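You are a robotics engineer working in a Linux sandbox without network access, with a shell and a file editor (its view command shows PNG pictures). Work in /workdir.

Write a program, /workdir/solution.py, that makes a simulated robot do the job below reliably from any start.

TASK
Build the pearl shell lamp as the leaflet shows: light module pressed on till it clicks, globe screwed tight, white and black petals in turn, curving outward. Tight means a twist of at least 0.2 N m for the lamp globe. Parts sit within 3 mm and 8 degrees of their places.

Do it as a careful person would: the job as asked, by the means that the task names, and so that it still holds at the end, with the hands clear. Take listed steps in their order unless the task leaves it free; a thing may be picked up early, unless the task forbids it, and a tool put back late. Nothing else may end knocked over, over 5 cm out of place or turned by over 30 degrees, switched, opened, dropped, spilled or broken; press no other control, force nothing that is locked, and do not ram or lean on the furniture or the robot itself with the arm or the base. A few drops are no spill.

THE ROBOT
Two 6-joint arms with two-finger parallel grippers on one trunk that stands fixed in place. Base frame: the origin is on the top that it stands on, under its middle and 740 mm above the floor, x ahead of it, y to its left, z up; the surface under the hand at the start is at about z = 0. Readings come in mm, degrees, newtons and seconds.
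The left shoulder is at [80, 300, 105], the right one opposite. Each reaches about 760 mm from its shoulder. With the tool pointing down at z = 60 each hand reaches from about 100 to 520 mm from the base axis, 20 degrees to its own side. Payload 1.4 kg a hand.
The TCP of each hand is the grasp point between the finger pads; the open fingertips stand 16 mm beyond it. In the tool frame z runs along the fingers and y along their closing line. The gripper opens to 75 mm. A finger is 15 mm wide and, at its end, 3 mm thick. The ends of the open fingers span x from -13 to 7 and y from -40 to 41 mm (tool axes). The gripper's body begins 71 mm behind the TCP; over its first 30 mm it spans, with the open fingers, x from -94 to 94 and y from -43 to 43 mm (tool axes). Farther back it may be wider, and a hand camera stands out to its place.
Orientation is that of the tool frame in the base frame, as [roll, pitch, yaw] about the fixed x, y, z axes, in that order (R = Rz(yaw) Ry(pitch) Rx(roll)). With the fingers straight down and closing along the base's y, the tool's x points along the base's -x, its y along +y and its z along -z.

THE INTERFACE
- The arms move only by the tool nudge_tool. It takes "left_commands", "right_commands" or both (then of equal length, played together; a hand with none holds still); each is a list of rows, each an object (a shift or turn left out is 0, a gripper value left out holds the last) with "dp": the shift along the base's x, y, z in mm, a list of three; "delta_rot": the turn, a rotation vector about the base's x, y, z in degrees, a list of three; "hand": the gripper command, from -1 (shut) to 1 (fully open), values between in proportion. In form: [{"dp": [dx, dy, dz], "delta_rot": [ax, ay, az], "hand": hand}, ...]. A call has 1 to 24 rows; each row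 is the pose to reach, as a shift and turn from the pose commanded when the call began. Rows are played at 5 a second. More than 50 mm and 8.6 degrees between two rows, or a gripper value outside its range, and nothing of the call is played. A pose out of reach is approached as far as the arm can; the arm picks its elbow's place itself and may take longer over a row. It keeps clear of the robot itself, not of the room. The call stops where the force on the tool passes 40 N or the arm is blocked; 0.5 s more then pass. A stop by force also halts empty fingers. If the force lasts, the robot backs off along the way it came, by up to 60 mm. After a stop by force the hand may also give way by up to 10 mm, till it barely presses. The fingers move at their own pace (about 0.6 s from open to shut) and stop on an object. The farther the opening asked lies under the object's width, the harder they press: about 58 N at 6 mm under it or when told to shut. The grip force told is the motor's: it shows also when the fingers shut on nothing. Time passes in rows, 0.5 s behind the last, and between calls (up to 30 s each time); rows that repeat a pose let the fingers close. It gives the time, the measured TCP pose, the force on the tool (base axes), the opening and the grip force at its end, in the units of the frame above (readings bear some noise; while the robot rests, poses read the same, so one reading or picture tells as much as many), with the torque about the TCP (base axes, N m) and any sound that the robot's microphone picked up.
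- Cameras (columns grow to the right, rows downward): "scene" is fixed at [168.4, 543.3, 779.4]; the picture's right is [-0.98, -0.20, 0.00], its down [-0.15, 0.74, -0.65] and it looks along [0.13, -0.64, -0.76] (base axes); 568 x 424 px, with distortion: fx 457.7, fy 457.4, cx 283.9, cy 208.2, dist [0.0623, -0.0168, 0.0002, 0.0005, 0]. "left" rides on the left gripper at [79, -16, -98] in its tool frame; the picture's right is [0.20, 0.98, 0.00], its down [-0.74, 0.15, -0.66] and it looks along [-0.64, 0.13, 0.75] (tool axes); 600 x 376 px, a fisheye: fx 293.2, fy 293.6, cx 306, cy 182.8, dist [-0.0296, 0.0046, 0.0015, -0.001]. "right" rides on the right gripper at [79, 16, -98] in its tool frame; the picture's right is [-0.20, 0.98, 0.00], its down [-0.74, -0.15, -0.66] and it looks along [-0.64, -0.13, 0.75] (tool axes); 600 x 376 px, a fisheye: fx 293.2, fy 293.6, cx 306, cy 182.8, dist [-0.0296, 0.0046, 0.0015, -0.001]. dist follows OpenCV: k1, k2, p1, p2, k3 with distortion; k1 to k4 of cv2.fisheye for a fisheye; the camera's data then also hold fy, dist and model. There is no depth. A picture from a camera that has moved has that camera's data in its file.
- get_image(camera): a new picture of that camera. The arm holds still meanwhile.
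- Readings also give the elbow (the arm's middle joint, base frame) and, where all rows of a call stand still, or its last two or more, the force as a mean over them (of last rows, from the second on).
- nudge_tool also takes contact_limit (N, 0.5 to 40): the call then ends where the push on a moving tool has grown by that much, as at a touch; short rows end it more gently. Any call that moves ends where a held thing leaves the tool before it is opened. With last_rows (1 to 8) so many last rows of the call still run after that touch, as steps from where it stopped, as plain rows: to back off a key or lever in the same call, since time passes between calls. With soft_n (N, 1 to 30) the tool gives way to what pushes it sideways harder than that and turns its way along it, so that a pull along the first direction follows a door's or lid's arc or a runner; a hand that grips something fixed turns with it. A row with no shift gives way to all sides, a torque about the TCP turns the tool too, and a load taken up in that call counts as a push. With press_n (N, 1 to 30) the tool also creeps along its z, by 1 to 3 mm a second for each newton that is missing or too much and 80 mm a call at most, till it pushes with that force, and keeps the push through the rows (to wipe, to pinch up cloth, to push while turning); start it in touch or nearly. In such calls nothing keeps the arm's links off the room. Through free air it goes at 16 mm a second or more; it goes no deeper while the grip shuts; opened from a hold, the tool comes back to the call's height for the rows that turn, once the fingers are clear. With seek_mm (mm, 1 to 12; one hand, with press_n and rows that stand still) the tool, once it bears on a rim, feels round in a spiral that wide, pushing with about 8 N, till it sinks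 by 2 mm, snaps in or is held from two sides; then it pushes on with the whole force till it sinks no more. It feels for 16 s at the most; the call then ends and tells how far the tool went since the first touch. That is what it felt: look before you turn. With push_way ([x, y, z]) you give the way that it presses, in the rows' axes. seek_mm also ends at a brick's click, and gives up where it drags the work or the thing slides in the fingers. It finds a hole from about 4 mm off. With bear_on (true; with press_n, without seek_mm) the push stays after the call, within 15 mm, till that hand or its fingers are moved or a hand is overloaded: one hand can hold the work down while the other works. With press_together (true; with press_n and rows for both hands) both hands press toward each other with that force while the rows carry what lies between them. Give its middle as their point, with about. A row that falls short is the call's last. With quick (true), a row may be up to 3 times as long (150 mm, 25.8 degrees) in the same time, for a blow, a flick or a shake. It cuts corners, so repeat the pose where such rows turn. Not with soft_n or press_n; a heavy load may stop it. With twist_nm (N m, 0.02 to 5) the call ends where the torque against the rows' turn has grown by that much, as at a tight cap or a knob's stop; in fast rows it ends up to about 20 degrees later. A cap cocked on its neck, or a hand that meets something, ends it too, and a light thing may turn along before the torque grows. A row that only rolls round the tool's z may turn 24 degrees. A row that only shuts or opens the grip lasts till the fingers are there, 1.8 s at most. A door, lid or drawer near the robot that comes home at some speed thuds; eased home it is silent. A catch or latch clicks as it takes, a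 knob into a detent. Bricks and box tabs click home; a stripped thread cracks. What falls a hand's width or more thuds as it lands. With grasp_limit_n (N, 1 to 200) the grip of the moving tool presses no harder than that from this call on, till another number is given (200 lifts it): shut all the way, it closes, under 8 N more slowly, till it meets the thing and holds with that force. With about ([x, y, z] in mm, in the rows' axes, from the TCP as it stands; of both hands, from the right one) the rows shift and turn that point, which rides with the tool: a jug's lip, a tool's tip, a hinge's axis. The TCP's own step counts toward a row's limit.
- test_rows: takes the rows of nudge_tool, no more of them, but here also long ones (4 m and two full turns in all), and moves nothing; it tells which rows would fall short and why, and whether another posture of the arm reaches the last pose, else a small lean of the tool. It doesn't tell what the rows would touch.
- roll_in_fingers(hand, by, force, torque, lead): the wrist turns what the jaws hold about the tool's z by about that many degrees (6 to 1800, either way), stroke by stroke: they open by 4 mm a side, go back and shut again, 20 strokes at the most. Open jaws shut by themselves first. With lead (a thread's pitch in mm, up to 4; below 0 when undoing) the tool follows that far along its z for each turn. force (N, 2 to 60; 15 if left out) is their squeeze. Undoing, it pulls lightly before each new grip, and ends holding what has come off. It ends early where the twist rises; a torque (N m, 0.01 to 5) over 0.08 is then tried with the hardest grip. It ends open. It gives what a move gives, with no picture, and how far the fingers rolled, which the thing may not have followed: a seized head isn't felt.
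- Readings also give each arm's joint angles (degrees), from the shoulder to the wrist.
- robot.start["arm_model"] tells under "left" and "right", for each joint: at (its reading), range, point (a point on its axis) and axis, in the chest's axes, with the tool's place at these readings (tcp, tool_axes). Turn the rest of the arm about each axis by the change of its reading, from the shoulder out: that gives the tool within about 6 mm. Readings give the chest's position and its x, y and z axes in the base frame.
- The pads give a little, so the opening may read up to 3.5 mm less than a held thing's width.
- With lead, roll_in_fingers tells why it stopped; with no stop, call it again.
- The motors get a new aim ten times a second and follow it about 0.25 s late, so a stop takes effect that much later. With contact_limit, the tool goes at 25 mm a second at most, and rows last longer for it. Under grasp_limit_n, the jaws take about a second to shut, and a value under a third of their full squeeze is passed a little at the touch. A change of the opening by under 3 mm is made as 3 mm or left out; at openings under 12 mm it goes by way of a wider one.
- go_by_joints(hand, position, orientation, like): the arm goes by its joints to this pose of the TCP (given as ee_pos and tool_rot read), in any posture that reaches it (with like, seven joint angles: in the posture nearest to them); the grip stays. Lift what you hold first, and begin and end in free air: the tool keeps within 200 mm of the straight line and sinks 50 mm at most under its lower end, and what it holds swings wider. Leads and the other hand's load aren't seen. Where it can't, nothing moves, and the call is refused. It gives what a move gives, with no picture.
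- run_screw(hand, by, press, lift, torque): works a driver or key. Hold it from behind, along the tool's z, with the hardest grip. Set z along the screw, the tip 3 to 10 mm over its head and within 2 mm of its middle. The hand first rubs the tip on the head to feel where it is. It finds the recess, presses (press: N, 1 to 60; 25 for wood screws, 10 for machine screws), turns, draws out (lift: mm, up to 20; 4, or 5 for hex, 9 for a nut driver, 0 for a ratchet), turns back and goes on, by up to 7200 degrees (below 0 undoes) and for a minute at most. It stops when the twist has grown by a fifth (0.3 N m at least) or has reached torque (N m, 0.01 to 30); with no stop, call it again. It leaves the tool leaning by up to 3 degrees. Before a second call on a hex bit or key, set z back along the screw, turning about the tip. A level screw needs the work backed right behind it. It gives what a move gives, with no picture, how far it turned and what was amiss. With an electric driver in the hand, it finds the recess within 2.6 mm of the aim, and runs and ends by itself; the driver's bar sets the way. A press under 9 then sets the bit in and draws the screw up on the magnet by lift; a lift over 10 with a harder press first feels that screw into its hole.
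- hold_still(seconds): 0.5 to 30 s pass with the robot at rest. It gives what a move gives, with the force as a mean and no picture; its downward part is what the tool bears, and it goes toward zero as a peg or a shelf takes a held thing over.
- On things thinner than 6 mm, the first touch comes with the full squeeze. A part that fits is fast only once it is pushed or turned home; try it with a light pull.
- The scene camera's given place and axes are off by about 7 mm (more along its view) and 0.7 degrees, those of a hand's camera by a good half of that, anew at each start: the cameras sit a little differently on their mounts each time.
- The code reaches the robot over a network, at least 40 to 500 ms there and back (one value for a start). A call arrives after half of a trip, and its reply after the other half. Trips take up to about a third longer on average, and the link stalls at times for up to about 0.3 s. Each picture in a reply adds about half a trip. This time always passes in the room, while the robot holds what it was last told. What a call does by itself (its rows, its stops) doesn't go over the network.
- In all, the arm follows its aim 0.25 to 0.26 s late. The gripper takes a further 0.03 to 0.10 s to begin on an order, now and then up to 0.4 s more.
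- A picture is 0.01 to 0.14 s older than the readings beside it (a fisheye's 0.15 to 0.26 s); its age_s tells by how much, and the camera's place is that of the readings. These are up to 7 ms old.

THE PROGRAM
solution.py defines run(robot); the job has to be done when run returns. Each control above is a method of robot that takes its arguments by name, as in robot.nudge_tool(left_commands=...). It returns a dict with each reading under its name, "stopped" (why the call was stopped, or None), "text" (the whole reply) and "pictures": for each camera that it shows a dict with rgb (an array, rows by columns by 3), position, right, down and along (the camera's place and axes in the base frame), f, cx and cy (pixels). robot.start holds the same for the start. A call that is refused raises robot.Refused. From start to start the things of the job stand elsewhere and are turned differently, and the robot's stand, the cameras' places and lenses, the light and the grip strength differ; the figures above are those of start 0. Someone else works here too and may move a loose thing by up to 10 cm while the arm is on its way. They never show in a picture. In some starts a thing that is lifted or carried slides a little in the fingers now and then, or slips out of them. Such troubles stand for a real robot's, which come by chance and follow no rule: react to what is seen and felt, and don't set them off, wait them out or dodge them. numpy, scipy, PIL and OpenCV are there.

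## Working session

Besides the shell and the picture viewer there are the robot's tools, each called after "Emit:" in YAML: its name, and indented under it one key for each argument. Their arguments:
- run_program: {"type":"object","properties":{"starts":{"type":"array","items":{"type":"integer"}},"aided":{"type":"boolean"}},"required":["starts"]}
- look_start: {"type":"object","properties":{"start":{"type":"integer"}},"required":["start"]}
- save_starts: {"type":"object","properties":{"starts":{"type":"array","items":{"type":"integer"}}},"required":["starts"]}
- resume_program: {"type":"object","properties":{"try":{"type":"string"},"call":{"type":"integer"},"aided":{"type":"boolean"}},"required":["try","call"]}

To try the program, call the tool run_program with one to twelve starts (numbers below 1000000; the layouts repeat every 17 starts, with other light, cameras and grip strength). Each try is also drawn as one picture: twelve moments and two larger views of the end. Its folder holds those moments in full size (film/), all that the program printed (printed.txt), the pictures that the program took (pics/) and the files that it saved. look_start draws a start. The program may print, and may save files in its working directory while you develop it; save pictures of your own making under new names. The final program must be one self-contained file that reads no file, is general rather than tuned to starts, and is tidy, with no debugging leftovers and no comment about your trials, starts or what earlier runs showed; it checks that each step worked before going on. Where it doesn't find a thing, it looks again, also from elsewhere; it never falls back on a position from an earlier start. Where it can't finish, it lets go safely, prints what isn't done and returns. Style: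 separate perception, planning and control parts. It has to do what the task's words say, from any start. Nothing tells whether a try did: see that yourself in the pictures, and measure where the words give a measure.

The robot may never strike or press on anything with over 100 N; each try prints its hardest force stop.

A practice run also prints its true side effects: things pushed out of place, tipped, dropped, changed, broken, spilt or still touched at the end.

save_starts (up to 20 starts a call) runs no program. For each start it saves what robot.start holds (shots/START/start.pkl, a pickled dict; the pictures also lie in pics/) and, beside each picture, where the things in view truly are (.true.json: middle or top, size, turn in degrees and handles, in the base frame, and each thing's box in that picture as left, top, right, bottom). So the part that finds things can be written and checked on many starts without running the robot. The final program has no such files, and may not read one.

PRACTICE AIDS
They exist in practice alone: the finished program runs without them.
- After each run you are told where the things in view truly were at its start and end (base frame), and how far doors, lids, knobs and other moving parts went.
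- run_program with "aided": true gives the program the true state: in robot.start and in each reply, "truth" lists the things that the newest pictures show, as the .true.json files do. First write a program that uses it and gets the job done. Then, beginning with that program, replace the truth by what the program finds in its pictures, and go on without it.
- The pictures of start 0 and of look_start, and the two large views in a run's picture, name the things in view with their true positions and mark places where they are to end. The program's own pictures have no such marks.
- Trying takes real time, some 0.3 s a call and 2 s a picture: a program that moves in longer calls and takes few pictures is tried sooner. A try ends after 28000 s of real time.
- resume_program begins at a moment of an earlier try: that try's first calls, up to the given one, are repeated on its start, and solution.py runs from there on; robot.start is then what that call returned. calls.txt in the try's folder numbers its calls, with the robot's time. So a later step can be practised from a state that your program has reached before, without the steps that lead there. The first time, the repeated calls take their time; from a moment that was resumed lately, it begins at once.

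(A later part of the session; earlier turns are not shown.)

```bash
cd /workdir; cat src/50_job.py
```

```text
# ======================================================================================
# THE JOB
# ======================================================================================

SURVEY = np.array([  # joint angles from which a hand's camera sees its half of the table
    [-50, -13, 102, 61, 87, 25], [-53, -25, 97, 78, 86, 23], [-45, -45, 116, 80, 82, 17], [0, -45, 116, 80, 82, 17],
    [0, -24, 96, 78, 90, 0], [0, -4, 93, 60, 90, 0], [33, -14, 84, 81, 84, 94], [29, -31, 111, 81, 85, 45],
    [45, -44, 115, 79, 90, 0], [50, -38, 102, 73, 72, 71]], float)
GRIPS = {"battery": 25, "module": 25, "globe": 25, "white petal": 20, "black petal": 20}  # in N
TRIES = 24  # steps that one part may take
FAULTS = (Trouble, ArithmeticError, LookupError, ValueError, cv2.error)  # after these a step is planned anew


class Job:
    """Builds the lamp stage by stage; after each step it plans anew from what the hands hold and the cameras see."""

    def __init__(self, robot):
        self.world = World(robot.start)
        self.heard = []
        self.hands = {side: Hand(robot, arm, self.heard) for side, arm in self.world.arms.items()}
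        self.whites = self.slot = self.rested = None
        self.last_seen = np.array([300.0, 0, 0])
        self.turned, self.tight, self.base_ready = 0.0, False, False

    @property
    def clicked(self):
        """Whether the module has snapped in and not come off since."""
        return [sound for sound in self.heard if sound in ("snap", "pop")][-1:] == ["snap"]

    # ---- moving about ----

    def posture(self, side):
        hand, load = self.hands[side], self.world.loads[side]
        if load is None:
            return Posture(hand.joints, hand.opening)
        return Posture(hand.joints, load.width, placed(load.pose, part_balls(load.kind)))

    def room(self, side):
        return Room(self.world, side, self.world.things, self.posture(other_side(side)))

    def travel(self, side, joints):
        hand, posture = self.hands[side], self.posture(side)
        if not joint_margin(joints) > 0:
            raise Trouble(f"the {side} arm can't reach its goal")
        way = self.room(side).path(hand.joints, joints, posture.gap, posture.load)
        if way is None:
            self.world.mishaps[side] = np.r_[self.world.mishaps[side], [joints]]
            raise Trouble(f"no free way for the {side} arm")
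        hand.bias = np.zeros(6)
        for corner in way:
            try:
                hand.play([corner])
            except Stopped as stop:
                if not re.search("left the tool|other arm", str(stop)):
                    ahead = hand.joints + 8 * unit(corner - hand.joints)
                    self.world.barred[side] = np.r_[self.world.barred[side], [ahead]]
                raise

    def park(self, side):
        if abs(self.hands[side].joints - PARKED).max() > 4:
            self.travel(side, PARKED)

    def reach(self, side, tool):
        """Brings a hand to rest at a pose."""
        hand = self.hands[side]
        self.travel(side, hand.arm.joints_for(tool))
        hand.settle(tool, tries=1)
        return hand

    def look_from(self, side, joints):
        hand = self.hands[side]
        self.park(other_side(side))
        self.travel(side, joints)
        hand.rest(2)
        return hand.look()

    def looks_at(self, point, count=3):
        """Pictures of a place from all round, taken one by one as they are asked for."""
        for side in nearer_first(point):
            for joints in viewpoints(Room(self.world, side, self.world.things), point, self.posture(side), count):
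                yield self.look_from(side, joints)

    def looks_over_table(self, near):
        for side, joints in itertools.product(nearer_first(near), SURVEY):
            posture = self.posture(side)
            if Room(self.world, side, self.world.things).clearance(joints[None], posture.gap, posture.load) > 15:
                yield self.look_from(side, joints)

    def looks_all_round(self, point):
        return itertools.chain(self.looks_at(point), self.looks_over_table(point))

    # ---- finding things ----

    def survey(self):
        world, views = self.world, []
        for side, hand in self.hands.items():
            own = []
            for joints in SURVEY:
                hand.play([joints] * 3)
                own.append(hand.picture())
            hand.play([PARKED])
            learn_table_colour(own)
            world.find_mount(own[::3])
            views += own
        for view in views:
            view.mask_fingers()
            view.even_light()
        world.find_base(views)
        if not world.all("base"):
            raise Trouble("the lamp's base is nowhere to be seen")
        world.calibrate()
        world.locate(world.base, views, 5)
        world.calibrate()
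        world.find(world.missing(), views, (1.5, 0.5))
        for slack in (5, 3):
            for thing in world.things:
                world.locate(thing, views, slack)
            world.calibrate()
        world.find(world.missing(), views)

    def search(self, kind):
        """Looks for a missing thing where one was last seen and then all over the table; a find is checked closely."""
        world, views, known = self.world, [], len(self.world.things)
        for side, hand in self.hands.items():
            hand.opening = hand.opening if world.loads[side] else OPEN
        for view in self.looks_all_round(self.last_seen * [1, 1, 0]):
            views.append(view)
            world.find([kind], views, since=-1)
            for thing in world.things[known:]:
                views += itertools.islice(self.looks_at(thing.middle), 2)
                for slack in (6, 3):
                    world.locate(thing, views, slack, most=4)
                if thing.evidence < 0.7:
                    world.things.remove(thing)
            if len(world.things) > known:
                return
        raise Trouble(f"the {kind} is nowhere to be seen")

    def lamp_in(self, view, leeway):
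        """The lamp's pose by a picture. If it isn't where it was, it is looked for, and the step begins anew."""
        world = self.world
        lamp = world.sight_lamp(view)
        if lamp is None:
            looks = itertools.chain([view], self.looks_all_round(world.base.middle))
            found = any(world.find_lamp(look) for look in looks)
            raise Trouble("the lamp had to be looked for" if found else "the lamp is nowhere to be seen")
        if norm(difference(lamp, world.base.pose)) > leeway:
            world.move_lamp(lamp)
            raise Trouble("the lamp has moved")
        return lamp

    def face_lamp(self, side, tool):
        """Brings a hand to a pose by the lamp; gives the lamp's pose as the hand's camera finds it on the way."""
        world, load = self.world, self.world.loads[side]
        self.park(other_side(side))
        hand = self.reach(side, vantage(self.room(side), tool, self.posture(side), load))
        view = hand.look()
        if load is not None:
            self.check_load(side, view)
        before, lamp = world.base.pose, self.lamp_in(view, 12)
        world.move_lamp(lamp)
        if norm(difference(tool, hand.tool)) > 8:
            hand.glide(lamp @ inv(before) @ tool)
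        return lamp

    def check_load(self, side, view=None):
        """Makes sure that a hand still holds its part, and how."""
        hand, load = self.hands[side], self.world.loads[side]
        if not load.fills(hand.gap):
            raise Trouble(f"the {side} hand has lost the {load.kind}")
        return load.width < 10 or load.refine(view or hand.look(), hand.arm.mount)

    def check_fitted(self, thing, view):
        """Makes sure that a part sits in its seat; otherwise it counts as a loose one again."""
        for look in itertools.chain([view], self.looks_at(thing.middle, 2)):
            offset = self.world.sight_fitted(look, thing)
            if offset is not None:
                return
        self.world.things.remove(thing)
        self.world.fallen.add(thing.kind)
        self.last_seen = thing.middle
        raise Trouble(f"the {thing.kind} is not in its seat")

    # ---- the steps ----

    def take(self, hand, kind, grasp, pose):
        """Closes a hand on a part that lies at this pose, from where the hand waits before it."""
        tool = pose @ grasp.tool
        low = apply(tool, hand_balls(hand.side, round(grasp.opening))[:, :3])[:, 2].min() < 4.5
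        hand.glide(shift(z=-1.0 * low) @ tool, pace=5)
        slip = unscrew(inv(hand.tool) @ tool) * [1, 0, 1, 0, 1, 0]
        hand.shut(HARDEST_GRIP if grasp.width < 10 else GRIPS[kind])
        load = Load(kind, grasp.width, screw(slip) @ inv(grasp.tool if grasp.squared is None else grasp.squared))
        if not load.fills(hand.gap):
            hand.open(grasp.opening)
            hand.glide(tool @ shift(z=-APPROACH))
            raise Trouble(f"the {hand.side} hand has missed the {kind}")
        load.width, load.doubt = hand.gap, load.slack(2.0 if is_petal(kind) else 0.8)
        return load

    def pick(self, thing, step):
        world, grasp, hand = self.world, step.grasp, self.hands[step.side]
        self.park(other_side(step.side))
        hand.opening = float(grasp.opening)
        self.reach(step.side, step.tool @ shift(z=-APPROACH))
        spin, self.last_seen = inv(thing.pose) @ step.pose, thing.middle
        for slack in (4, 1.5):
            if slack < 4:
                hand.settle(thing.pose @ spin @ grasp.tool @ shift(z=-28), tries=2)
            view = hand.look()
            sighting = world.sight(view, thing, thing.doubt(slack, slack, 1.5, 2.0 if is_petal(thing.kind) else 0.7))
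            if not sighting.good:
                world.things.remove(thing)
                hand.glide(step.tool @ shift(z=-APPROACH))
                return self.search(thing.kind)
            thing.pose = view.pose @ sighting.pose
            if norm(difference(thing.pose @ spin @ grasp.tool, step.tool)) > 8:
                return hand.glide(step.tool @ shift(z=-APPROACH))
        world.things.remove(thing)
        self.rested = thing.pose
        world.loads[hand.side] = self.take(hand, thing.kind, grasp, thing.pose @ spin)
        hand.glide(shift(z=45) @ hand.tool, pace=10)
        return self.check_load(hand.side)

    def hand_over(self, side, step):
        world, load, taker = self.world, self.world.loads[side], self.hands[step.side]
        self.park(step.side)
        giver = self.reach(side, step.pose @ inv(load.pose))
        self.check_load(side)
        pose = giver.tool @ load.pose
        taker.opening = float(step.grasp.opening)
        self.reach(step.side, pose @ step.grasp.tool @ shift(z=-APPROACH))
        view = taker.look()
        doubt = Thing(load.kind, pose).doubt(3, 1.5, 3, 1.5)
        sighting = load.best_fit(view, inv(giver.tool) @ view.pose, doubt, giver.fingers_in(view), (0.4, 0.12))
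        if sighting.good:
            expected, pose = pose, view.pose @ sighting.pose
            if norm(difference(pose, expected)[3:]) > 9 and is_petal(load.kind):
                load.swing_like(replace(load, pose=inv(giver.tool) @ pose))
                raise Trouble(f"the {load.kind} has swung in the fingers")
        taker.settle(pose @ step.grasp.tool @ shift(z=-30), tries=2)
        taken = self.take(taker, load.kind, step.grasp, pose)
        world.loads = {side: None, step.side: taken}
        giver.open(load.width + 16)
        giver.glide(giver.tool @ shift(z=-APPROACH))
        taker.rest(1)
        view = giver.look()
        taken.refine(view, inv(taker.tool) @ view.pose, taker.fingers_in(view), (2.0, 0.7))
        self.check_load(step.side)
        self.park(side)

    def lay(self, step):
        load = self.world.loads[step.side]
        self.park(other_side(step.side))
        hand = self.reach(step.side, shift(z=45) @ step.tool)
        self.check_load(step.side)
        tool = step.pose @ inv(load.pose)
        hand.glide(shift(z=12) @ tool)
        hand.glide(tool, pace=4)
        self.let_go(hand, Thing(load.kind, step.pose), tool)

    def let_go(self, hand, thing, tool):
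        hand.open(self.world.loads[hand.side].width + 20)
        self.world.loads[hand.side] = None
        self.world.things.append(thing)
        hand.glide(tool @ shift(z=-50), pace=10)

    def fit(self, step):
        world, load, hand = self.world, self.world.loads[step.side], self.hands[step.side]
        entry, seat = entry_for(load.kind, step.grasp), inv(world.base.pose) @ step.pose
        hover = entry.pose(step.pose, entry.landing + (entry.depth + HOVER) * UP)
        lamp = self.face_lamp(step.side, hover @ inv(load.pose))
        mouth = lamp @ seat @ shift(z=entry.depth)
        try:
            depth = insert(hand, load, mouth, entry)
        except Stopped:
            depth = 0
        if depth < 0.7 * entry.depth or load.kind == "globe" and not self.clicked:
            hand.glide(shift(z=HOVER + max(mouth[2, 3] - (hand.tool @ load.pose)[2, 3], 0)) @ hand.tool, pace=5)
            raise Trouble(f"the {load.kind} has not gone in well")
        if load.kind == "globe":
            seat, self.turned = shift(z=GLOBE_LOOSE), 0.0
        tool, thing = hand.tool, Thing(load.kind, world.base.pose @ seat, seat=seat)
        hand.glide(tool)
        self.let_go(hand, thing, tool)
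        self.check_fitted(thing, hand.look())

    def watch_from(self, side, joints):
        """Takes a hand to a post by the lamp; gives its picture and the lamp's pose in that."""
        hand = self.hands[side]
        self.travel(side, joints)
        hand.rest(3)
        view = hand.look()
        return view, self.lamp_in(view, 14)

    def fit_petal(self, step):
        """One hand plants the petal while the other hand's camera watches its foot, from two posts in turn."""
        world, load, hand = self.world, self.world.loads[step.side], self.hands[step.side]
        watcher, entry = self.hands[other_side(step.side)], entry_for(load.kind, step.grasp)
        mouth = step.pose @ shift(z=entry.depth)
        hover, low = entry.pose(mouth, entry.landing + STANDOFF * UP, 0.5), entry.pose(mouth, entry.landing + 10 * UP)
        posts = watch_pair(world, step, hover, low)
        if not posts:
            raise Trouble("no place to watch the slot from")
        watch, watcher.opening, depth = Watch(world, watcher, hand, mouth), 0.0, 0.0
        self.park(step.side)
        watch.aim(*self.watch_from(watcher.side, posts[0]))
        self.reach(step.side, hover @ inv(load.pose))
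        try:
            watch.look()
            hand.settle(low @ inv(watch.held.pose), tries=2)
            watch.look()
            view, lamp = self.watch_from(watcher.side, posts[1])
            watch.aim(view, lamp)
            watch.look(view=view)
            for _ in range(2):
                depth = plant(hand, watch, entry)
                if depth > entry.depth - 4:
                    break
                hand.glide(shift(z=7 + max(depth, 0)) @ hand.tool, pace=5)
            else:
                raise Trouble(f"the {load.kind} has not gone in well")
        except Trouble:
            load.swing_like(watch.held)
            hand.glide(shift(z=np.clip((hover - hand.tool @ watch.held.pose)[2, 3], 5, 40)) @ hand.tool, pace=6)
            raise
        tool, thing = hand.tool, Thing(load.kind, step.pose, seat=inv(world.base.pose) @ step.pose)
        hand.glide(shift(z=-1) @ tool)
        self.let_go(hand, thing, tool)
        self.check_fitted(thing, watcher.look())

    def press_module(self):
        if self.world.all("globe") and self.world.all("globe")[0].seat is not None:
            raise Trouble("the module has come loose under the globe")
        found = press_step(self.world, [side for side, load in self.world.loads.items() if load is None])
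        if found is None:
            return self.put_down()
        side, tool = found
        hand, on_lamp = self.hands[side], inv(self.world.base.pose) @ tool
        hand.opening = 0.0
        lamp = self.face_lamp(side, tool @ shift(z=-40))
        hand.shut(HARDEST_GRIP)
        press(hand, lamp @ on_lamp)
        return hand.glide(tool @ shift(z=-40))

    def begin_stroke(self, height, span, clockwise=True):
        """Brings an open hand round the lamp's axis; gives the hand and the tool poses of its stroke."""
        found = best_stroke(self.world, height, span)
        if found is None:
            raise Trouble("no hand can turn there")
        side, stroke = found[0], found[1][::1 if clockwise else -1]
        hand, on_lamp = self.hands[side], inv(self.world.base.pose) @ stroke
        hand.opening = OPEN
        stroke = self.face_lamp(side, stroke[0] @ shift(z=-APPROACH)) @ on_lamp
        hand.settle(stroke[0] @ shift(z=-10))
        return hand, stroke

    def turn_base(self):
        """Turns the base by its socket if one of its slots is out of the hands' reach."""
        angle = base_turn(self.world)
        self.base_ready = angle == 0
        if angle:
            hand, stroke = self.begin_stroke(SOCKET_HOLD, max(abs(angle) + STROKE_STEP, 18), angle < 0)
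            hand.glide(stroke[0])
            hand.shut(HARDEST_GRIP)
            if abs(hand.gap - SOCKET_WIDTH) < 4:
                with suppress(Stopped):
                    hand.play(hand.arm.joints_for(stroke[:int(abs(angle) / STROKE_STEP) + 2]) + hand.bias)
            hand.rest(2)
            hand.glide(hand.tool)
            hand.open(OPEN)
            hand.glide(hand.tool @ shift(z=-APPROACH))
            any(self.world.find_lamp(look) for look in self.looks_all_round(self.world.base.middle))

    def screw_globe(self):
        """Turns the globe till it resists, and then once more, slowly and with a firmer grip."""
        hand, stroke = self.begin_stroke(GLOBE_HOLD, STROKE_MOST)
        span = STROKE_STEP * (len(stroke) - 1)
        for _ in range(int(1250 / span) + 1):
            share, resisted = turn_stroke(hand, stroke, 16)
            self.turned += share * span
            if resisted:
                break
        self.tight = turn_stroke(hand, stroke[:5], 25, split=4)[1] and self.turned > 600
        hand.glide(stroke[0] @ shift(z=-APPROACH))
        if self.tight:
            globe = self.world.all("globe")[0]
            globe.seat = shift(z=GLOBE_TIGHT)
            globe.pose = self.world.base.pose @ globe.seat
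            self.world.sight_fitted(hand.look(), globe)

    # ---- choosing the next step ----

    def free_seats(self, kind):
        """The seats that are left for a kind of part, by their slots."""
        base = self.world.base.pose
        if not is_petal(kind):
            return {0: base @ shift(z=SEATS[kind][1])}
        self.whites = self.whites or white_slots(self.world)
        return {slot: slot_pose(base, slot) for slot in self.world.open_slots
                if (slot in self.whites) == (kind == "white petal")}

    def held_grasp(self, side):
        load = self.world.loads[side]
        return Grasp(inv(load.pose), min(load.width + 16, OPEN), load.width)

    def install(self, kind):
        """Takes one step toward fitting the parts of this kind."""
        world = self.world
        for side, load in world.loads.items():
            if load is not None:
                return self.carry_on(side, load) if load.kind == kind else self.put_down()
        if kind in world.missing():
            return self.search(kind)
        seats = self.free_seats(kind)
        pairs = petal_matches(world, kind, list(seats), world.things)[1] if is_petal(kind) else [(world.loose(kind)[0], 0)]
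        for thing, self.slot in pairs:
            step = Planner(world, kind, [(seats[self.slot], 0)]).from_table(thing.pose)
            if step is not None:
                return self.pick(thing, step)
        blocker = blocker_step(world, world.loose(kind))
        if blocker is None:
            raise Trouble(f"no way to take the {kind}")
        return self.pick(*blocker)

    def carry_on(self, side, load):
        seats = [(seat, LAY_COST / 2 * (slot != self.slot)) for slot, seat in self.free_seats(load.kind).items()]
        self.carry_out(side, Planner(self.world, load.kind, seats).from_hand(side, self.held_grasp(side), self.rested))

    def carry_out(self, side, step):
        load = self.world.loads[side]
        if step is None:
            raise Trouble(f"no way on for the {load.kind}")
        if step.action == "pass":
            self.hand_over(side, step)
        elif step.action == "lay":
            self.lay(step)
        elif is_petal(load.kind):
            self.fit_petal(step)
        else:
            self.fit(step)

    def put_down(self):
        """Lays whatever the hands hold on a free place of the table; a pinched petal is first taken by its tab."""
        for side in [*SIDES, *SIDES]:
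            load = self.world.loads[side]
            if load is not None:
                planner, grasp = Planner(self.world, load.kind, []), self.held_grasp(side)
                steps = planner.passes_back(side, grasp) if load.width < 10 else (
                    lay_places(planner.rooms[side], load.kind, grasp))
                self.carry_out(side, next(iter(steps), None))

    def recover(self):
        """Notes the postures in which a step has failed, and whether a part has been lost."""
        for side, hand in self.hands.items():
            self.world.mishaps[side] = np.r_[self.world.mishaps[side], [hand.joints]]
            load = self.world.loads[side]
            if load is not None:
                hand.rest(2)
                if not load.fills(hand.gap):
                    self.last_seen = hand.tool[:3, 3]
                    self.world.loads[side] = None
                    self.world.fallen.add(load.kind)
                    hand.open(load.width + 20)

    def stages(self):
        """The leaflet's steps in order: their names, whether they are done, and what takes them a step further."""
        def fitting(kind):
            for number in range(WANTED[kind]):
                name = f"fitting {kind} {number + 1}" if is_petal(kind) else f"fitting the {kind}"
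                yield name, sum(thing.kind == kind for thing in self.world.fitted) > number, lambda: self.install(kind)

        yield "finding the base", bool(self.world.all("base")), self.survey
        yield "turning the base", self.base_ready, self.turn_base
        yield from fitting("battery")
        yield from fitting("module")
        yield "pressing the module on", self.clicked, self.press_module
        yield from fitting("globe")
        yield "screwing the globe tight", self.tight, self.screw_globe
        yield from fitting("white petal")
        yield from fitting("black petal")

    def advance(self, action):
        try:
            action()
        except FAULTS as fault:
            print(f"Trying again: {fault}.")
            with suppress(Trouble):
                self.recover()

    def run(self):
        tries = Counter()
        while True:
            left = [(name, action) for name, done, action in self.stages() if not done]
            if not left or tries[left[0][0]] == TRIES:
                break
            tries[left[0][0]] += 1
            self.advance(left[0][1])
        self.advance(self.put_down)
        for side in SIDES:
            self.advance(partial(self.park, side))
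        print("Not done: " + ", ".join(name for name, _ in left) if left else "The lamp is built.")


def run(robot):
    Job(robot).run()
```

```bash
cd /workdir; cat src/35_routes.py
```

```text
# ---- grasps and routes ----

APPROACH = 65.0  # how far before a grasp the hand stops to look
HOVER = 14.0  # how far above its seat's mouth a part is held for the last look
STANDOFF = 22.0  # the same for a petal, at which the other hand looks
PAD = shift(1, 0, -8)  # from the middle of the pads to the tool
PINCH_SLOPE = 25.0
PETAL_HOLDS = [  # where a petal can be taken edge to edge, its width there, and how much that is disliked
    (shift(z=7), 15.0, 0), (shift(0, 0.4, 25) @ turn("x", -3), 28.0, 3), (shift(0, 8, 62) @ turn("x", -21), 41.5, 4)]
ROUND_PARTS = {  # the width, the opening to take it with, and the heights at which the pads may hold it
    "battery": (27.0, 46, (33.0, 9.0)), "module": (35.5, 54, (15.0, 7.0)), "globe": (56.5, OPEN, (47.0, 31.0))}
FINGERTIP = shift(0, 0, -16)
MODULE_TOP = 87.0
SOCKET_HOLD, GLOBE_HOLD = 57.0, 93.0  # the heights at which the base and the globe are turned
GLOBE_LOOSE, GLOBE_TIGHT = 53.0, 44.0  # the height of the globe's foot before and after it is screwed down
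STROKE_STEP, STROKE_MOST = 6.0, 144.0
LAY_COST = 12.0
SEATS = {  # the height of each round part's foot where it begins to enter and where it is let go, and its lean
    "battery": (SOCKET_TOP, BASE_TOP, 12.0), "module": (80.0, SOCKET_TOP, -10.0), "globe": (86.0, 58.0, -6.0)}


@dataclass(eq=False)
class Grasp:
    """The tool's pose in a part's frame, the fingers' gap before and after, and how much it is disliked.

    Where the squeeze turns the part square with the pads, squared is the tool's pose after that.
    """

    tool: np.ndarray
    opening: float
    width: float
    cost: float = 0.0
    squared: np.ndarray = None


@dataclass(eq=False)
class Step:
    """One action with a part: pick, pass (to the other hand), lay (down) or fit (into the lamp)."""

    action: str
    side: str
    grasp: Grasp
    pose: np.ndarray
    cost: float
    seat: np.ndarray = None

    @property
    def tool(self):
        return self.pose @ self.grasp.tool


@lru_cache(maxsize=None)
def round_grasps(kind):
    """Grasps across the diameter, from the top (tilt 0) round to the bottom."""
    width, opening, heights = ROUND_PARTS[kind]
    return [Grasp(shift(z=height) @ turn("x", 180) @ turn("y", tilt) @ PAD, opening, width,
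                  min(abs(wrapped(tilt, 180 if kind != "globe" else 90)), 45) / 30)
            for height in heights for tilt in range(-180, 180, 15)]


@lru_cache(maxsize=None)
def edge_grasps():
    """Grasps across a petal's tab, or else its blade, from either face, leaning along it and, if need be, askew."""
    grasps = []
    for (place, width, worse), face, flip, lean, (depth, low), (roll, askew), (room, tight) in itertools.product(
            PETAL_HOLDS, (1, -1), (0, 180), range(-45, 61, 15), ((6.5, 0), (4, 0.4), (2.2, 1.5), (1.2, 3)),
            ((0, 0), (12, 0), (-12, 0), (0, 20), (0, -20), (24, 0), (-24, 0)), ((19, 0), (10, 0.7))):
        if worse and (askew or abs(roll) > 12) or not worse and depth < 2:
            continue
        square = turn("z", -90 * face) @ turn("y", 90) @ turn("z", 180) @ turn("y", lean) @ turn("z", flip)
        square = square @ shift(z=depth - 16)
        cost = worse + abs(lean) / 60 + low + (roll / 12) ** 2 + abs(askew) / 10 + tight + flip / 300
        grasps.append(Grasp(place @ turn("z", roll) @ turn("y", askew) @ square, width + room, width, cost,
                            place @ square))
    return grasps


@lru_cache(maxsize=None)
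def pinch_grasps():
    """Grasps on both faces of a petal's blade, from its tip and swung to either side."""
    along = shift(0, 12.4, 72) @ turn("x", 180 - PINCH_SLOPE)
    return [Grasp(along @ turn("y", swing) @ turn("z", flip) @ PAD, 36, 3.8, (swing / 40) ** 2)
            for swing in range(-75, 76, 15) for flip in (0, 180)]


def part_turns(kind):
    """The turns about its own axis that leave a part looking the same."""
    return turn("z", np.zeros(1) if is_petal(kind) else np.arange(0.0, 360, 15))


def slot_pose(base, slot):
    """The pose of a petal in a slot, its hollow side outward."""
    return base @ turn("z", 60.0 * slot - 90) @ shift(0, SLOT_RING, BASE_TOP - TAB_DEPTH)


@dataclass
class Entry:
    """How a part finds its seat: it leans, and lands short of the mouth on its lowest edge.

    It then goes one way along x till it sinks in, is set upright and is lowered to its full depth.
    """

    lean: np.ndarray
    landing: np.ndarray
    way: float
    depth: float

    def pose(self, mouth, place, share=1.0):
        return mouth @ shift(*place) @ screw(np.r_[0, 0, 0, share * self.lean])


def entry_for(kind, grasp):
    """The way leads away from the wrist. A peg leans into it, a cap leans back."""
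    way = -1.0 if apply(grasp.tool, inv(WRIST_TO_TOOL)[:3, 3])[0] > 0 else 1.0
    if is_petal(kind):
        return Entry(np.array([20, 15 * way, 0]), np.array([-3.0 * way, 0.7, 0]), way, TAB_DEPTH)
    mouth, rest, lean = SEATS[kind]
    return Entry(np.array([0, lean * way, 0]), np.array([-2.5 * way, 0, 0]), way, mouth - rest)


def best_steps(action, side, grasps, poses, costs, seat=None):
    """For each grasp, the step with its cheapest pose; costs has a row for each pose."""
    return [Step(action, side, grasp, poses[column.argmin()], column.min() + grasp.cost, seat)
            for grasp, column in zip(grasps, costs.reshape(len(poses), -1).T) if column.min() < np.inf]


def tools_for(poses, grasps):
    return (poses[:, None] @ np.array([grasp.tool for grasp in grasps])).reshape(-1, 4, 4)


def pick_steps(room, kind, pose, grasps=None, action="pick"):
    """The ways in which one hand can take a part that lies at this pose, or lay it there."""
    if grasps is None:
        grasps = edge_grasps() if is_petal(kind) else round_grasps(kind)
    poses = pose @ part_turns(kind)
    tools, openings = tools_for(poses, grasps), np.tile([grasp.opening for grasp in grasps], len(poses))
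    costs = np.full(len(tools), np.inf)
    down = (tools[:, 2, 2] < -0.3) & (abs(tools[:, 2, 1]) < 0.6)
    costs[down] = room.costs([(station[down], openings[down]) for station in (
        tools, tools @ shift(z=-12), tools @ shift(z=-30), tools @ shift(z=-APPROACH), shift(z=45) @ tools)])
    return best_steps(action, room.side, grasps, poses, costs + 1.5 * (1 + tools[:, 2, 2]) + abs(tools[:, 2, 1]))


def fit_steps(room, kind, seat, grasps=None):
    """The ways in which one hand can set a part into its seat and leave it there."""
    if grasps is None:
        grasps = pinch_grasps() if is_petal(kind) else round_grasps(kind)
    poses = seat @ part_turns(kind)
    tools = tools_for(poses, grasps)
    widths = np.tile([round(grasp.width) for grasp in grasps], len(poses))
    loose = np.minimum(widths + 20, OPEN)
    entries = [entry_for(kind, grasp) for grasp in grasps]

    def entering(height, share=1.0):
        places = [entry.pose(shift(z=entry.depth + height), entry.landing, share) for entry in entries]
        return (poses[:, None] @ np.array(places) @ np.array([grasp.tool for grasp in grasps])).reshape(-1, 4, 4)

    stations = [(shift(z=2) @ tools, loose), (tools @ shift(z=-25), loose), (tools @ shift(z=-50), loose),
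                (entering(0), widths)]
    if is_petal(kind):
        stations += [(entering(12), widths), (entering(STANDOFF, 0.5), widths)]
        costs = 3 * (1 + tools[:, 2, 2])
    else:
        stations += [(entering(HOVER + 10), widths)]
        blind = ((entering(0) @ room.arm.mount)[:, 2, 3] < 110) | (angle_between(tools[:, :3, 2], -UP) > 55)
        end_on = [kind == "globe" and angle_between((grasp.tool @ room.arm.mount)[:3, 3] - 40 * UP, UP) < 22
                  for grasp in grasps]
        costs = 3 * (1 + tools[:, 2, 2]) + 9 * blind + 3 * np.tile(end_on, len(poses))
    return best_steps("fit", room.side, grasps, poses, costs + room.costs(stations, -1.0), seat)


def hands_apart(side, grasp, other_grasp):
    """The gap between two hands on one part, while the second comes and the first leaves."""
    gaps = []
    for back, other_back in ((0, 0), (0, 25), (0, APPROACH), (25, 0), (APPROACH, 0)):
        giver = placed(grasp.tool @ shift(z=-back), hand_balls(side, round(min(grasp.width + 16, OPEN))))
        taker = hand_balls(other_side(side), round(other_grasp.opening))
        gaps.append(gap_between(placed(other_grasp.tool @ shift(z=-other_back), taker), giver))
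    return min(gaps)


class Planner:
    """Chooses the next step that brings a part nearer to one of its seats."""

    def __init__(self, world, kind, seats):
        self.world, self.kind, self.seats = world, kind, seats
        self.rooms = {side: Room(world, side, world.things) for side in SIDES}
        self.fits = {side: sorted((step for seat, extra in seats for step in self.priced(side, seat, extra)),
                                  key=lambda step: step.cost) for side in SIDES}

    def priced(self, side, seat, extra, grasps=None):
        steps = fit_steps(self.rooms[side], self.kind, seat, grasps)
        for step in steps:
            step.cost += extra
        return steps

    def from_table(self, pose, rooms=None, may_lay=True):
        """The best way to pick up a part; its cost includes all that has to follow."""
        picks = [step for room in (rooms or self.rooms).values() for step in pick_steps(room, self.kind, pose)]
        ranked = []
        for pick in picks:
            direct = [fit.cost for fit in self.fits[pick.side] if fit.grasp is pick.grasp]
            passed = [fit.cost + 4 for fit in self.fits[other_side(pick.side)][:1]]
            ranked.append((pick.cost + min(direct + passed + [20]), len(ranked), pick))
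        best = None
        for hope, _, pick in sorted(ranked)[:40 if may_lay else 3]:
            if best is not None and hope > best.cost - 0.7:
                break
            onward = self.from_hand(pick.side, pick.grasp, pick.pose if may_lay else None, quick=True)
            if onward is not None and (best is None or pick.cost + onward.cost < best.cost):
                best = Step("pick", pick.side, pick.grasp, pick.pose, pick.cost + onward.cost)
        return best

    def from_hand(self, side, grasp, lay_like=None, quick=False):
        """The best next step for a part in a hand; it may be laid down if a resting pose is given."""
        steps = []
        if not is_petal(self.kind) or grasp.width < 10:
            steps += [step for seat, extra in self.seats for step in self.priced(side, seat, extra, [grasp])]
        if not any(step.cost < 8 for step in steps):
            steps += self.passes(side, grasp, [(fit.cost, fit.grasp) for fit in self.fits[other_side(side)][:12]])
        if not any(step.cost < 20 for step in steps):
            if grasp.width < 10:
                steps += self.passes_back(side, grasp)
            elif lay_like is not None:
                steps += [Step("lay", side, grasp, None, 20)] if quick else self.lay_steps(side, grasp, lay_like)
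        return min(steps, key=lambda step: step.cost, default=None)

    def passes_back(self, side, grasp):
        """The hand-over after which the other hand holds a pinched petal by its tab again."""
        return self.passes(side, grasp, [(16 + hold.cost, hold) for hold in edge_grasps() if hold.cost < 0.7])

    def passes(self, side, grasp, wishes):
        """The best hand-over to one of these grasps of the other hand, each given with its cost."""
        options = []
        for cost, wish in wishes:
            for spin in turn("z", np.zeros(1) if is_petal(self.kind) else np.array([90.0, 270.0])):
                taking = Grasp(spin @ wish.tool, wish.opening, wish.width)
                gap = hands_apart(side, grasp, taking)
                if gap > 5:
                    options.append((cost + 2 + 10 / gap, len(options), taking))
        best = None
        for cost, _, taking in sorted(options)[:6]:
            if best is None or cost < best.cost - 2:
                pose, strain = self.meeting(side, grasp, taking)
                if pose is not None and (best is None or cost + strain < best.cost):
                    best = Step("pass", other_side(side), taking, pose, cost + strain)
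        return [best] if best else []

    def meeting(self, side, grasp, taking):
        """A pose of the part in the air at which both hands can hold it, and how strained that is."""
        random, count = np.random.default_rng(0), 2500
        sign, other = SIDES[side], other_side(side)
        tools = (turn("z", -sign * random.uniform(0, 130, count)) @ turn("y", random.uniform(85, 180, count))
                 @ turn("z", random.uniform(0, 360, count)))
        poses = tools @ inv(grasp.tool)
        poses[:, :3, 3] = random.uniform([200, -130, 120], [400, 130, 280], (count, 3))
        stations = {hand: [poses @ hold.tool @ shift(z=-back) for back in (0, APPROACH + 10)]
                    for hand, hold in ((side, grasp), (other, taking))}
        joints = {hand: [self.world.arms[hand].joints_for(tools) for tools in stations[hand]] for hand in stations}
        margin = np.min([joint_margin(q) for hand in joints for q in joints[hand]], 0)
        gaze = sum(np.maximum((stations[hand][0] @ self.world.arms[hand].mount)[:, 2, :3] @ [0, -0.45, 1] + 0.7, 0)
                   for hand in stations)
        wary = sum(self.rooms[hand].wariness(joints[hand][0]) for hand in joints)
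        hope = 20 / np.maximum(margin - 4, 0.1) + gaze + wary + poses[:, 2, 3] / 300
        for index in np.argsort(hope)[:25]:
            if margin[index] < 8:
                continue
            bodies, clear = [], True
            for hand, hold in ((side, grasp), (other, taking)):
                ends = np.array([q[index] for q in joints[hand]])
                load = placed(inv(hold.tool), part_balls(self.kind))
                clear = clear and self.rooms[hand].clearance(ends, hold.opening, load).min() > 25
                bodies.append(arm_balls(self.world.arms[hand], Posture(ends[0], hold.opening)))
            if clear and all(gap_between(np.r_[upper, lower + BERTH], np.concatenate(other)) > 5
                             for (upper, lower, _), other in (bodies, bodies[::-1])):
                return poses[index], hope[index]
        return None, np.inf

    def lay_steps(self, side, grasp, like):
        """The free places at which to lay a part so that it can be taken on from there."""
        options = []
        for lay in itertools.islice(lay_places(self.rooms[side], self.kind, grasp, like), 40):
            things = self.world.things + [Thing(self.kind, lay.pose)]
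            onward = self.from_table(lay.pose, {hand: Room(self.world, hand, things) for hand in SIDES}, False)
            if onward is not None:
                options.append(Step("lay", side, grasp, lay.pose, 8 + lay.cost + onward.cost))
            if len(options) >= 4:
                break
        return options


def lay_places(room, kind, grasp, like=None):
    """Steps that lay a held part on a free place, the middle of the table first, and if told, as it lay before."""
    random, count, shape = np.random.default_rng(1), 400, SHAPES[kind]
    rests = resting_poses(kind)
    if like is not None and is_petal(kind):
        rests = [min(rests, key=lambda rest: abs(rest[2, 1] - like[2, 1]))]
    places = random.uniform([130, -330, 0], [430, 330, 0], (count, 3))
    poses = shift(*places.T) @ turn("z", random.uniform(0, 360, count)) @ np.array(rests)[np.arange(count) % len(rests)]
    space = room.cloud.query(apply(poses, shape.points[::3]).reshape(-1, 3))[0].reshape(count, -1).min(1)
    space = np.minimum(space, gap_between(placed(poses, part_balls(kind)), BODY_BALLS))
    for index in np.argsort(abs(places[:, 1]) + abs(places[:, 0] - 250) / 2):
        if space[index] > 30:
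            yield from pick_steps(room, kind, poses[index], [grasp], "lay")


def petal_matches(world, kind, slots, things):
    """Pairs the loose petals of one colour with slots; gives the total cost and the pairs, easiest petal first."""
    petals, rooms = world.loose(kind), [Room(world, side, things) for side in SIDES]
    picks = np.array([[least_cost(pick_steps(room, kind, petal.pose)) for room in rooms] for petal in petals])
    fits = np.array([[least_cost(fit_steps(room, kind, slot_pose(world.base.pose, slot))) for room in rooms]
                     for slot in slots])
    costs = (picks[:, None, :, None] + fits[None, :, None, :] + LAY_COST * np.eye(2)).min((2, 3))
    pairs = sorted(zip(*linear_sum_assignment(costs)), key=lambda pair: picks[pair[0]].min())
    return sum(costs[pair] for pair in pairs), [(petals[petal], slots[slot]) for petal, slot in pairs]


def least_cost(steps):
    return min((step.cost for step in steps), default=40.0)


def white_slots(world):
    """The three alternate slots for the white petals that leave the easiest job."""
    def cost(first):
        whites = [Thing("white petal", slot_pose(world.base.pose, slot)) for slot in range(first, 6, 2)]
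        return (petal_matches(world, "white petal", range(first, 6, 2), world.things)[0]
                + petal_matches(world, "black petal", range(1 - first, 6, 2), world.things + whites)[0])

    return list(range(min((0, 1), key=cost), 6, 2))


def top_tools(room, centre, tilts, gaps, back=APPROACH):
    """Tool poses all round a point on the lamp's axis, clockwise, for each tilt, and the cost of each."""
    tools = (centre @ turn("z", np.arange(0, -360, -STROKE_STEP)) @ turn("x", 180)
             @ turn("y", np.array(tilts, float)[:, None]))
    flat = tools.reshape(-1, 4, 4)
    return tools, room.costs([(flat @ gaps[0], gaps[1]), (flat @ shift(z=-back), gaps[1])]).reshape(len(tilts), -1)


def press_step(world, sides):
    """The hand and the tool pose with which the shut fingers best press on the module's top."""
    options = []
    for side in sides:
        tilts = range(-40, 41, 10)
        tools, costs = top_tools(Room(world, side, world.things), world.base.pose @ shift(z=MODULE_TOP + 5), tilts,
                                 (FINGERTIP, 0))
        costs += np.abs(tilts)[:, None] / 10
        options.append((costs.min(), side, tools.reshape(-1, 4, 4)[costs.argmin()]))
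    cost, side, tool = min(options, key=lambda option: option[0])
    return (side, shift(z=-5) @ tool @ FINGERTIP) if cost < np.inf else None


def best_stroke(world, height, span):
    """The hand and the tool poses of the longest and most upright clockwise stroke round the lamp's axis."""
    options = []
    for side in SIDES:
        room, tilts = Room(world, side, world.things), range(-60, 61, 15)
        tools, costs = top_tools(room, world.base.pose @ shift(z=height), tilts, (PAD, OPEN), 20)
        for tilt, ring, ring_costs in zip(tilts, tools @ PAD, costs):
            joints = room.arm.joints_for(ring)
            smooth = (ring_costs < 4.5) & (abs(joints - np.roll(joints, 1, 0)).max(1) < 4 * STROKE_STEP)
            for first in np.flatnonzero(smooth & (room.costs([(ring @ shift(z=-APPROACH), OPEN)]) < 15)):
                run = (first + np.arange(int(span / STROKE_STEP) + 1)) % len(ring)
                run = run[np.cumprod(smooth[run]) > 0]
                if len(run) > 3:
                    options.append((60 / len(run) + abs(tilt) / 10 + ring_costs[run].mean(), side, ring[run]))
    return min(options, key=lambda option: option[0])[1:] if options else None


def base_turn(world):
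    """By how much the base has to be turned so that the hands get at all of its slots."""
    def hardest_slot(angle):
        base = world.base.pose @ turn("z", angle)
        things = [Thing("base", base), Thing("globe", base @ shift(z=GLOBE_TIGHT))] + world.all("rack")
        rooms = [Room(world, side, things) for side in SIDES]
        return max(min(least_cost(fit_steps(room, "white petal", slot_pose(base, slot))) for room in rooms)
                   for slot in range(6))

    if hardest_slot(0) < 11:
        return 0
    return min(range(-24, 25, 6), key=lambda angle: hardest_slot(angle) + (angle != 0))


def blocker_step(world, things):
    """The step that picks up a loose part which keeps the hands from one of these things, or None."""
    for thing, other in itertools.product(things, world.things):
        movable = other.seat is None and other.kind not in ("base", "rack") and other is not thing
        if movable and norm(other.middle - thing.middle) < 130:
            rest = [item for item in world.things if item is not other]
            if any(pick_steps(Room(world, side, rest), thing.kind, thing.pose) for side in SIDES):
                steps = [step for side in SIDES
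                         for step in pick_steps(Room(world, side, world.things), other.kind, other.pose)]
                if steps:
                    return other, min(steps, key=lambda step: step.cost)
    return None


def vantage(room, tool, posture, load=None):
    """The tool pose near this one from which the camera sees enough of the open slots."""
    world, arm = room.world, room.arm
    steps = np.array(list(itertools.product((0, -20, 20, -45, 45), (0, -25, 25), (0, 20, 45))), float)
    tools = shift(z=steps[:, 2]) @ tool @ shift(steps[:, 0], steps[:, 1])
    joints = arm.joints_for(tools)
    usable = np.flatnonzero(joint_margin(joints) > 3)
    if not len(usable):
        return tool
    room_left = np.minimum(*(room.clearance(q, posture.gap, posture.load)
                             for q in (joints[usable], (joints[usable] + joints[usable[0]]) / 2)))
    corners = np.concatenate([apply(slot_pose(world.base.pose, slot), oblong(-11, 11, -6, 6, TAB_DEPTH))
                              for slot in world.open_slots])
    held = [(finger, np.eye(4)) for finger in finger_shapes(posture.gap)]
    held += [(SHAPES[load.kind], load.pose)] if load else []

    def worth(index):
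        camera = tools[index] @ arm.mount
        seen = sample(arm.camera.field, arm.camera.project(apply(inv(camera), corners))[None])[0] == 255
        for shape, pose in [(s, tools[index] @ p) for s, p in held] + [(t.shape, t.pose) for t in world.fitted]:
            seen &= ~shape.hides((inv(pose) @ camera)[:3, 3], apply(inv(pose), corners))
        seen = seen.reshape(-1, 4).all(1) * (camera[2, 3] > 90)
        return np.interp(seen.sum(), (0, 2, 3, 4), (0, 2, 2.7, 3))

    usable = usable[room_left >= min(room_left[0], 10)]
    return tools[max(usable, key=lambda index: worth(index) - norm(steps[index]) / 45)]


def viewpoints(room, point, posture, count):
    """Joint angles, unlike each other, from which a hand's camera sees a point well."""
    random, tries = np.random.default_rng(2), 1500
    bearing = heading(point - [60, 300 * room.arm.sign, 0]) + random.uniform(-60, 60, tries)
    tools = (turn("z", bearing) @ turn("y", 180 - random.uniform(0, 70, tries))
             @ turn("z", random.uniform(-110, 110, tries)))
    distance = random.uniform(220, 380, tries)
    tools = shift(*point) @ tools @ shift(*(distance[:, None] * unit(np.array([0.5, 0, -1])) - [79, 0, -98]).T)
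    joints = room.arm.joints_for(tools)
    usable = np.flatnonzero(joint_margin(joints) > 6)
    joints = joints[usable[np.argsort((distance + 200 * tools[:, 2, 2])[usable])][:60]]
    if len(joints):
        joints = joints[room.clearance(joints, posture.gap, posture.load) > 25]
    chosen = list(joints[:1])
    while 0 < len(chosen) < min(count, len(joints)):
        chosen.append(joints[cdist(joints, chosen).min(1).argmax()])
    return chosen


def in_sight(eye, points, balls):
    """Which points no ball hides."""
    rays, offsets = points - eye, balls[:, :3] - eye
    along = unit(rays) @ offsets.T
    nearest = np.clip(along, 0, norm(rays, axis=1, keepdims=True))
    return (np.sum(offsets ** 2, 1) - 2 * nearest * along + nearest ** 2 > balls[:, 3] ** 2).all(1)


def watch_posts(room, kind, mouth, petal, holder):
    """Joint angles from which the free hand's camera sees a slot and the foot of a petal over it, with their worth.

    holder are the balls of the arm that holds the petal at this pose.
    """
    world, arm = room.world, room.arm
    random, tries, target = np.random.default_rng(3), 12000, mouth[:3, 3] + 15 * UP
    bearing = heading(target - [60, 300 * arm.sign, 0]) + random.uniform(-90, 90, tries)
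    tools = (turn("z", bearing) @ turn("y", 180 - random.uniform(-10, 85, tries))
             @ turn("z", random.uniform(-115, 115, tries)))
    rays = unit(random.uniform([-0.55, -0.6, 1], [-0.35, 0.6, 1], (tries, 3))) * random.uniform(170, 360, (tries, 1))
    tools = shift(*target) @ tools @ shift(*(-rays - arm.mount[:3, 3]).T)
    joints, eyes = arm.joints_for(tools), (tools @ arm.mount)[:, :3, 3]
    usable = np.flatnonzero((joint_margin(joints) > 6) & (abs(angle_between(eyes - target, UP) - 48) < 22))[:1500]
    usable = np.concatenate([chunk[room.clearance(joints[chunk], 0) > 22]
                             for chunk in np.array_split(usable, len(usable) // 50 + 1)])
    rim = apply(petal, [(way * half, y, z) for z, half, y in PETAL_SECTIONS[:7] for way in (1, -1)])
    slots = apply(world.base.pose @ turn("z", 60.0 * np.array(world.open_slots)), [[SLOT_RING, 0, BASE_TOP]])[:, 0]
    points = np.r_[rim, apply(mouth, oblong(-9, 9, -4, 4, 0)), slots]
    tip = part_balls(kind)[part_balls(kind)[:, 2] > 68]
    things = np.concatenate([placed(t.pose, part_balls(t.kind)) for t in world.fitted] + [placed(petal, tip)])
    blockers = np.r_[things + [0, 0, 0, 4], holder]

    def worth(index):
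        eye, tool = eyes[index], tools[index]
        seen = in_sight(eye, points, np.r_[blockers, placed(tool, hand_balls(arm.side, 0)[:-3])])
        seen &= sample(arm.camera.field, arm.camera.project(apply(inv(tool @ arm.mount), points))[None])[0] == 255
        behind = rim + (rim - eye) * (BASE_TOP - rim[:, 2:]) / (rim - eye)[:, 2:] - world.base.pose[:3, 3]
        clear = np.where((norm(behind[:, :2], axis=1) < 78) | (kind == "black petal"), 1, 0.5)
        slot = seen[14:18].all() + 0.15 * min(seen[18:].sum(), 3) + 0.1
        _, facing, along = unit(eye - target) @ petal[:3, :3]
        return (np.mean(seen[:14] * clear) * slot * (1 - along ** 2) * min(0.2 + 2 * abs(facing), 1)
                * 200 / norm(eye - target))

    worths = np.array([worth(index) for index in usable]) / (1 + room.wariness(joints[usable]))
    best = np.argsort(-worths)
    return joints[usable[best]], unit(eyes[usable[best]] - target), worths[best]


def watch_pair(world, step, hover, low):
    """Two posts far apart, the better one last, from which to watch a petal go from hover by way of low to its seat."""
    kind, arm = world.loads[step.side].kind, world.arms[step.side]
    tools = np.array([low @ step.grasp.tool, hover @ step.grasp.tool, step.tool, step.tool @ shift(z=-50)])
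    postures = Posture(arm.joints_for(tools), 20, placed(inv(step.grasp.tool), part_balls(kind)))
    room = Room(world, other_side(step.side), world.things, postures)
    holder = np.concatenate(arm_balls(arm, Posture(postures.joints[0], 20)))
    joints, ways, worths = watch_posts(room, kind, step.pose @ shift(z=TAB_DEPTH), low, holder)
    if not len(joints):
        return []
    return [joints[np.argmax(worths * np.sin(np.radians(np.minimum(angle_between(ways, ways[0]), 60))))], joints[0]]
```

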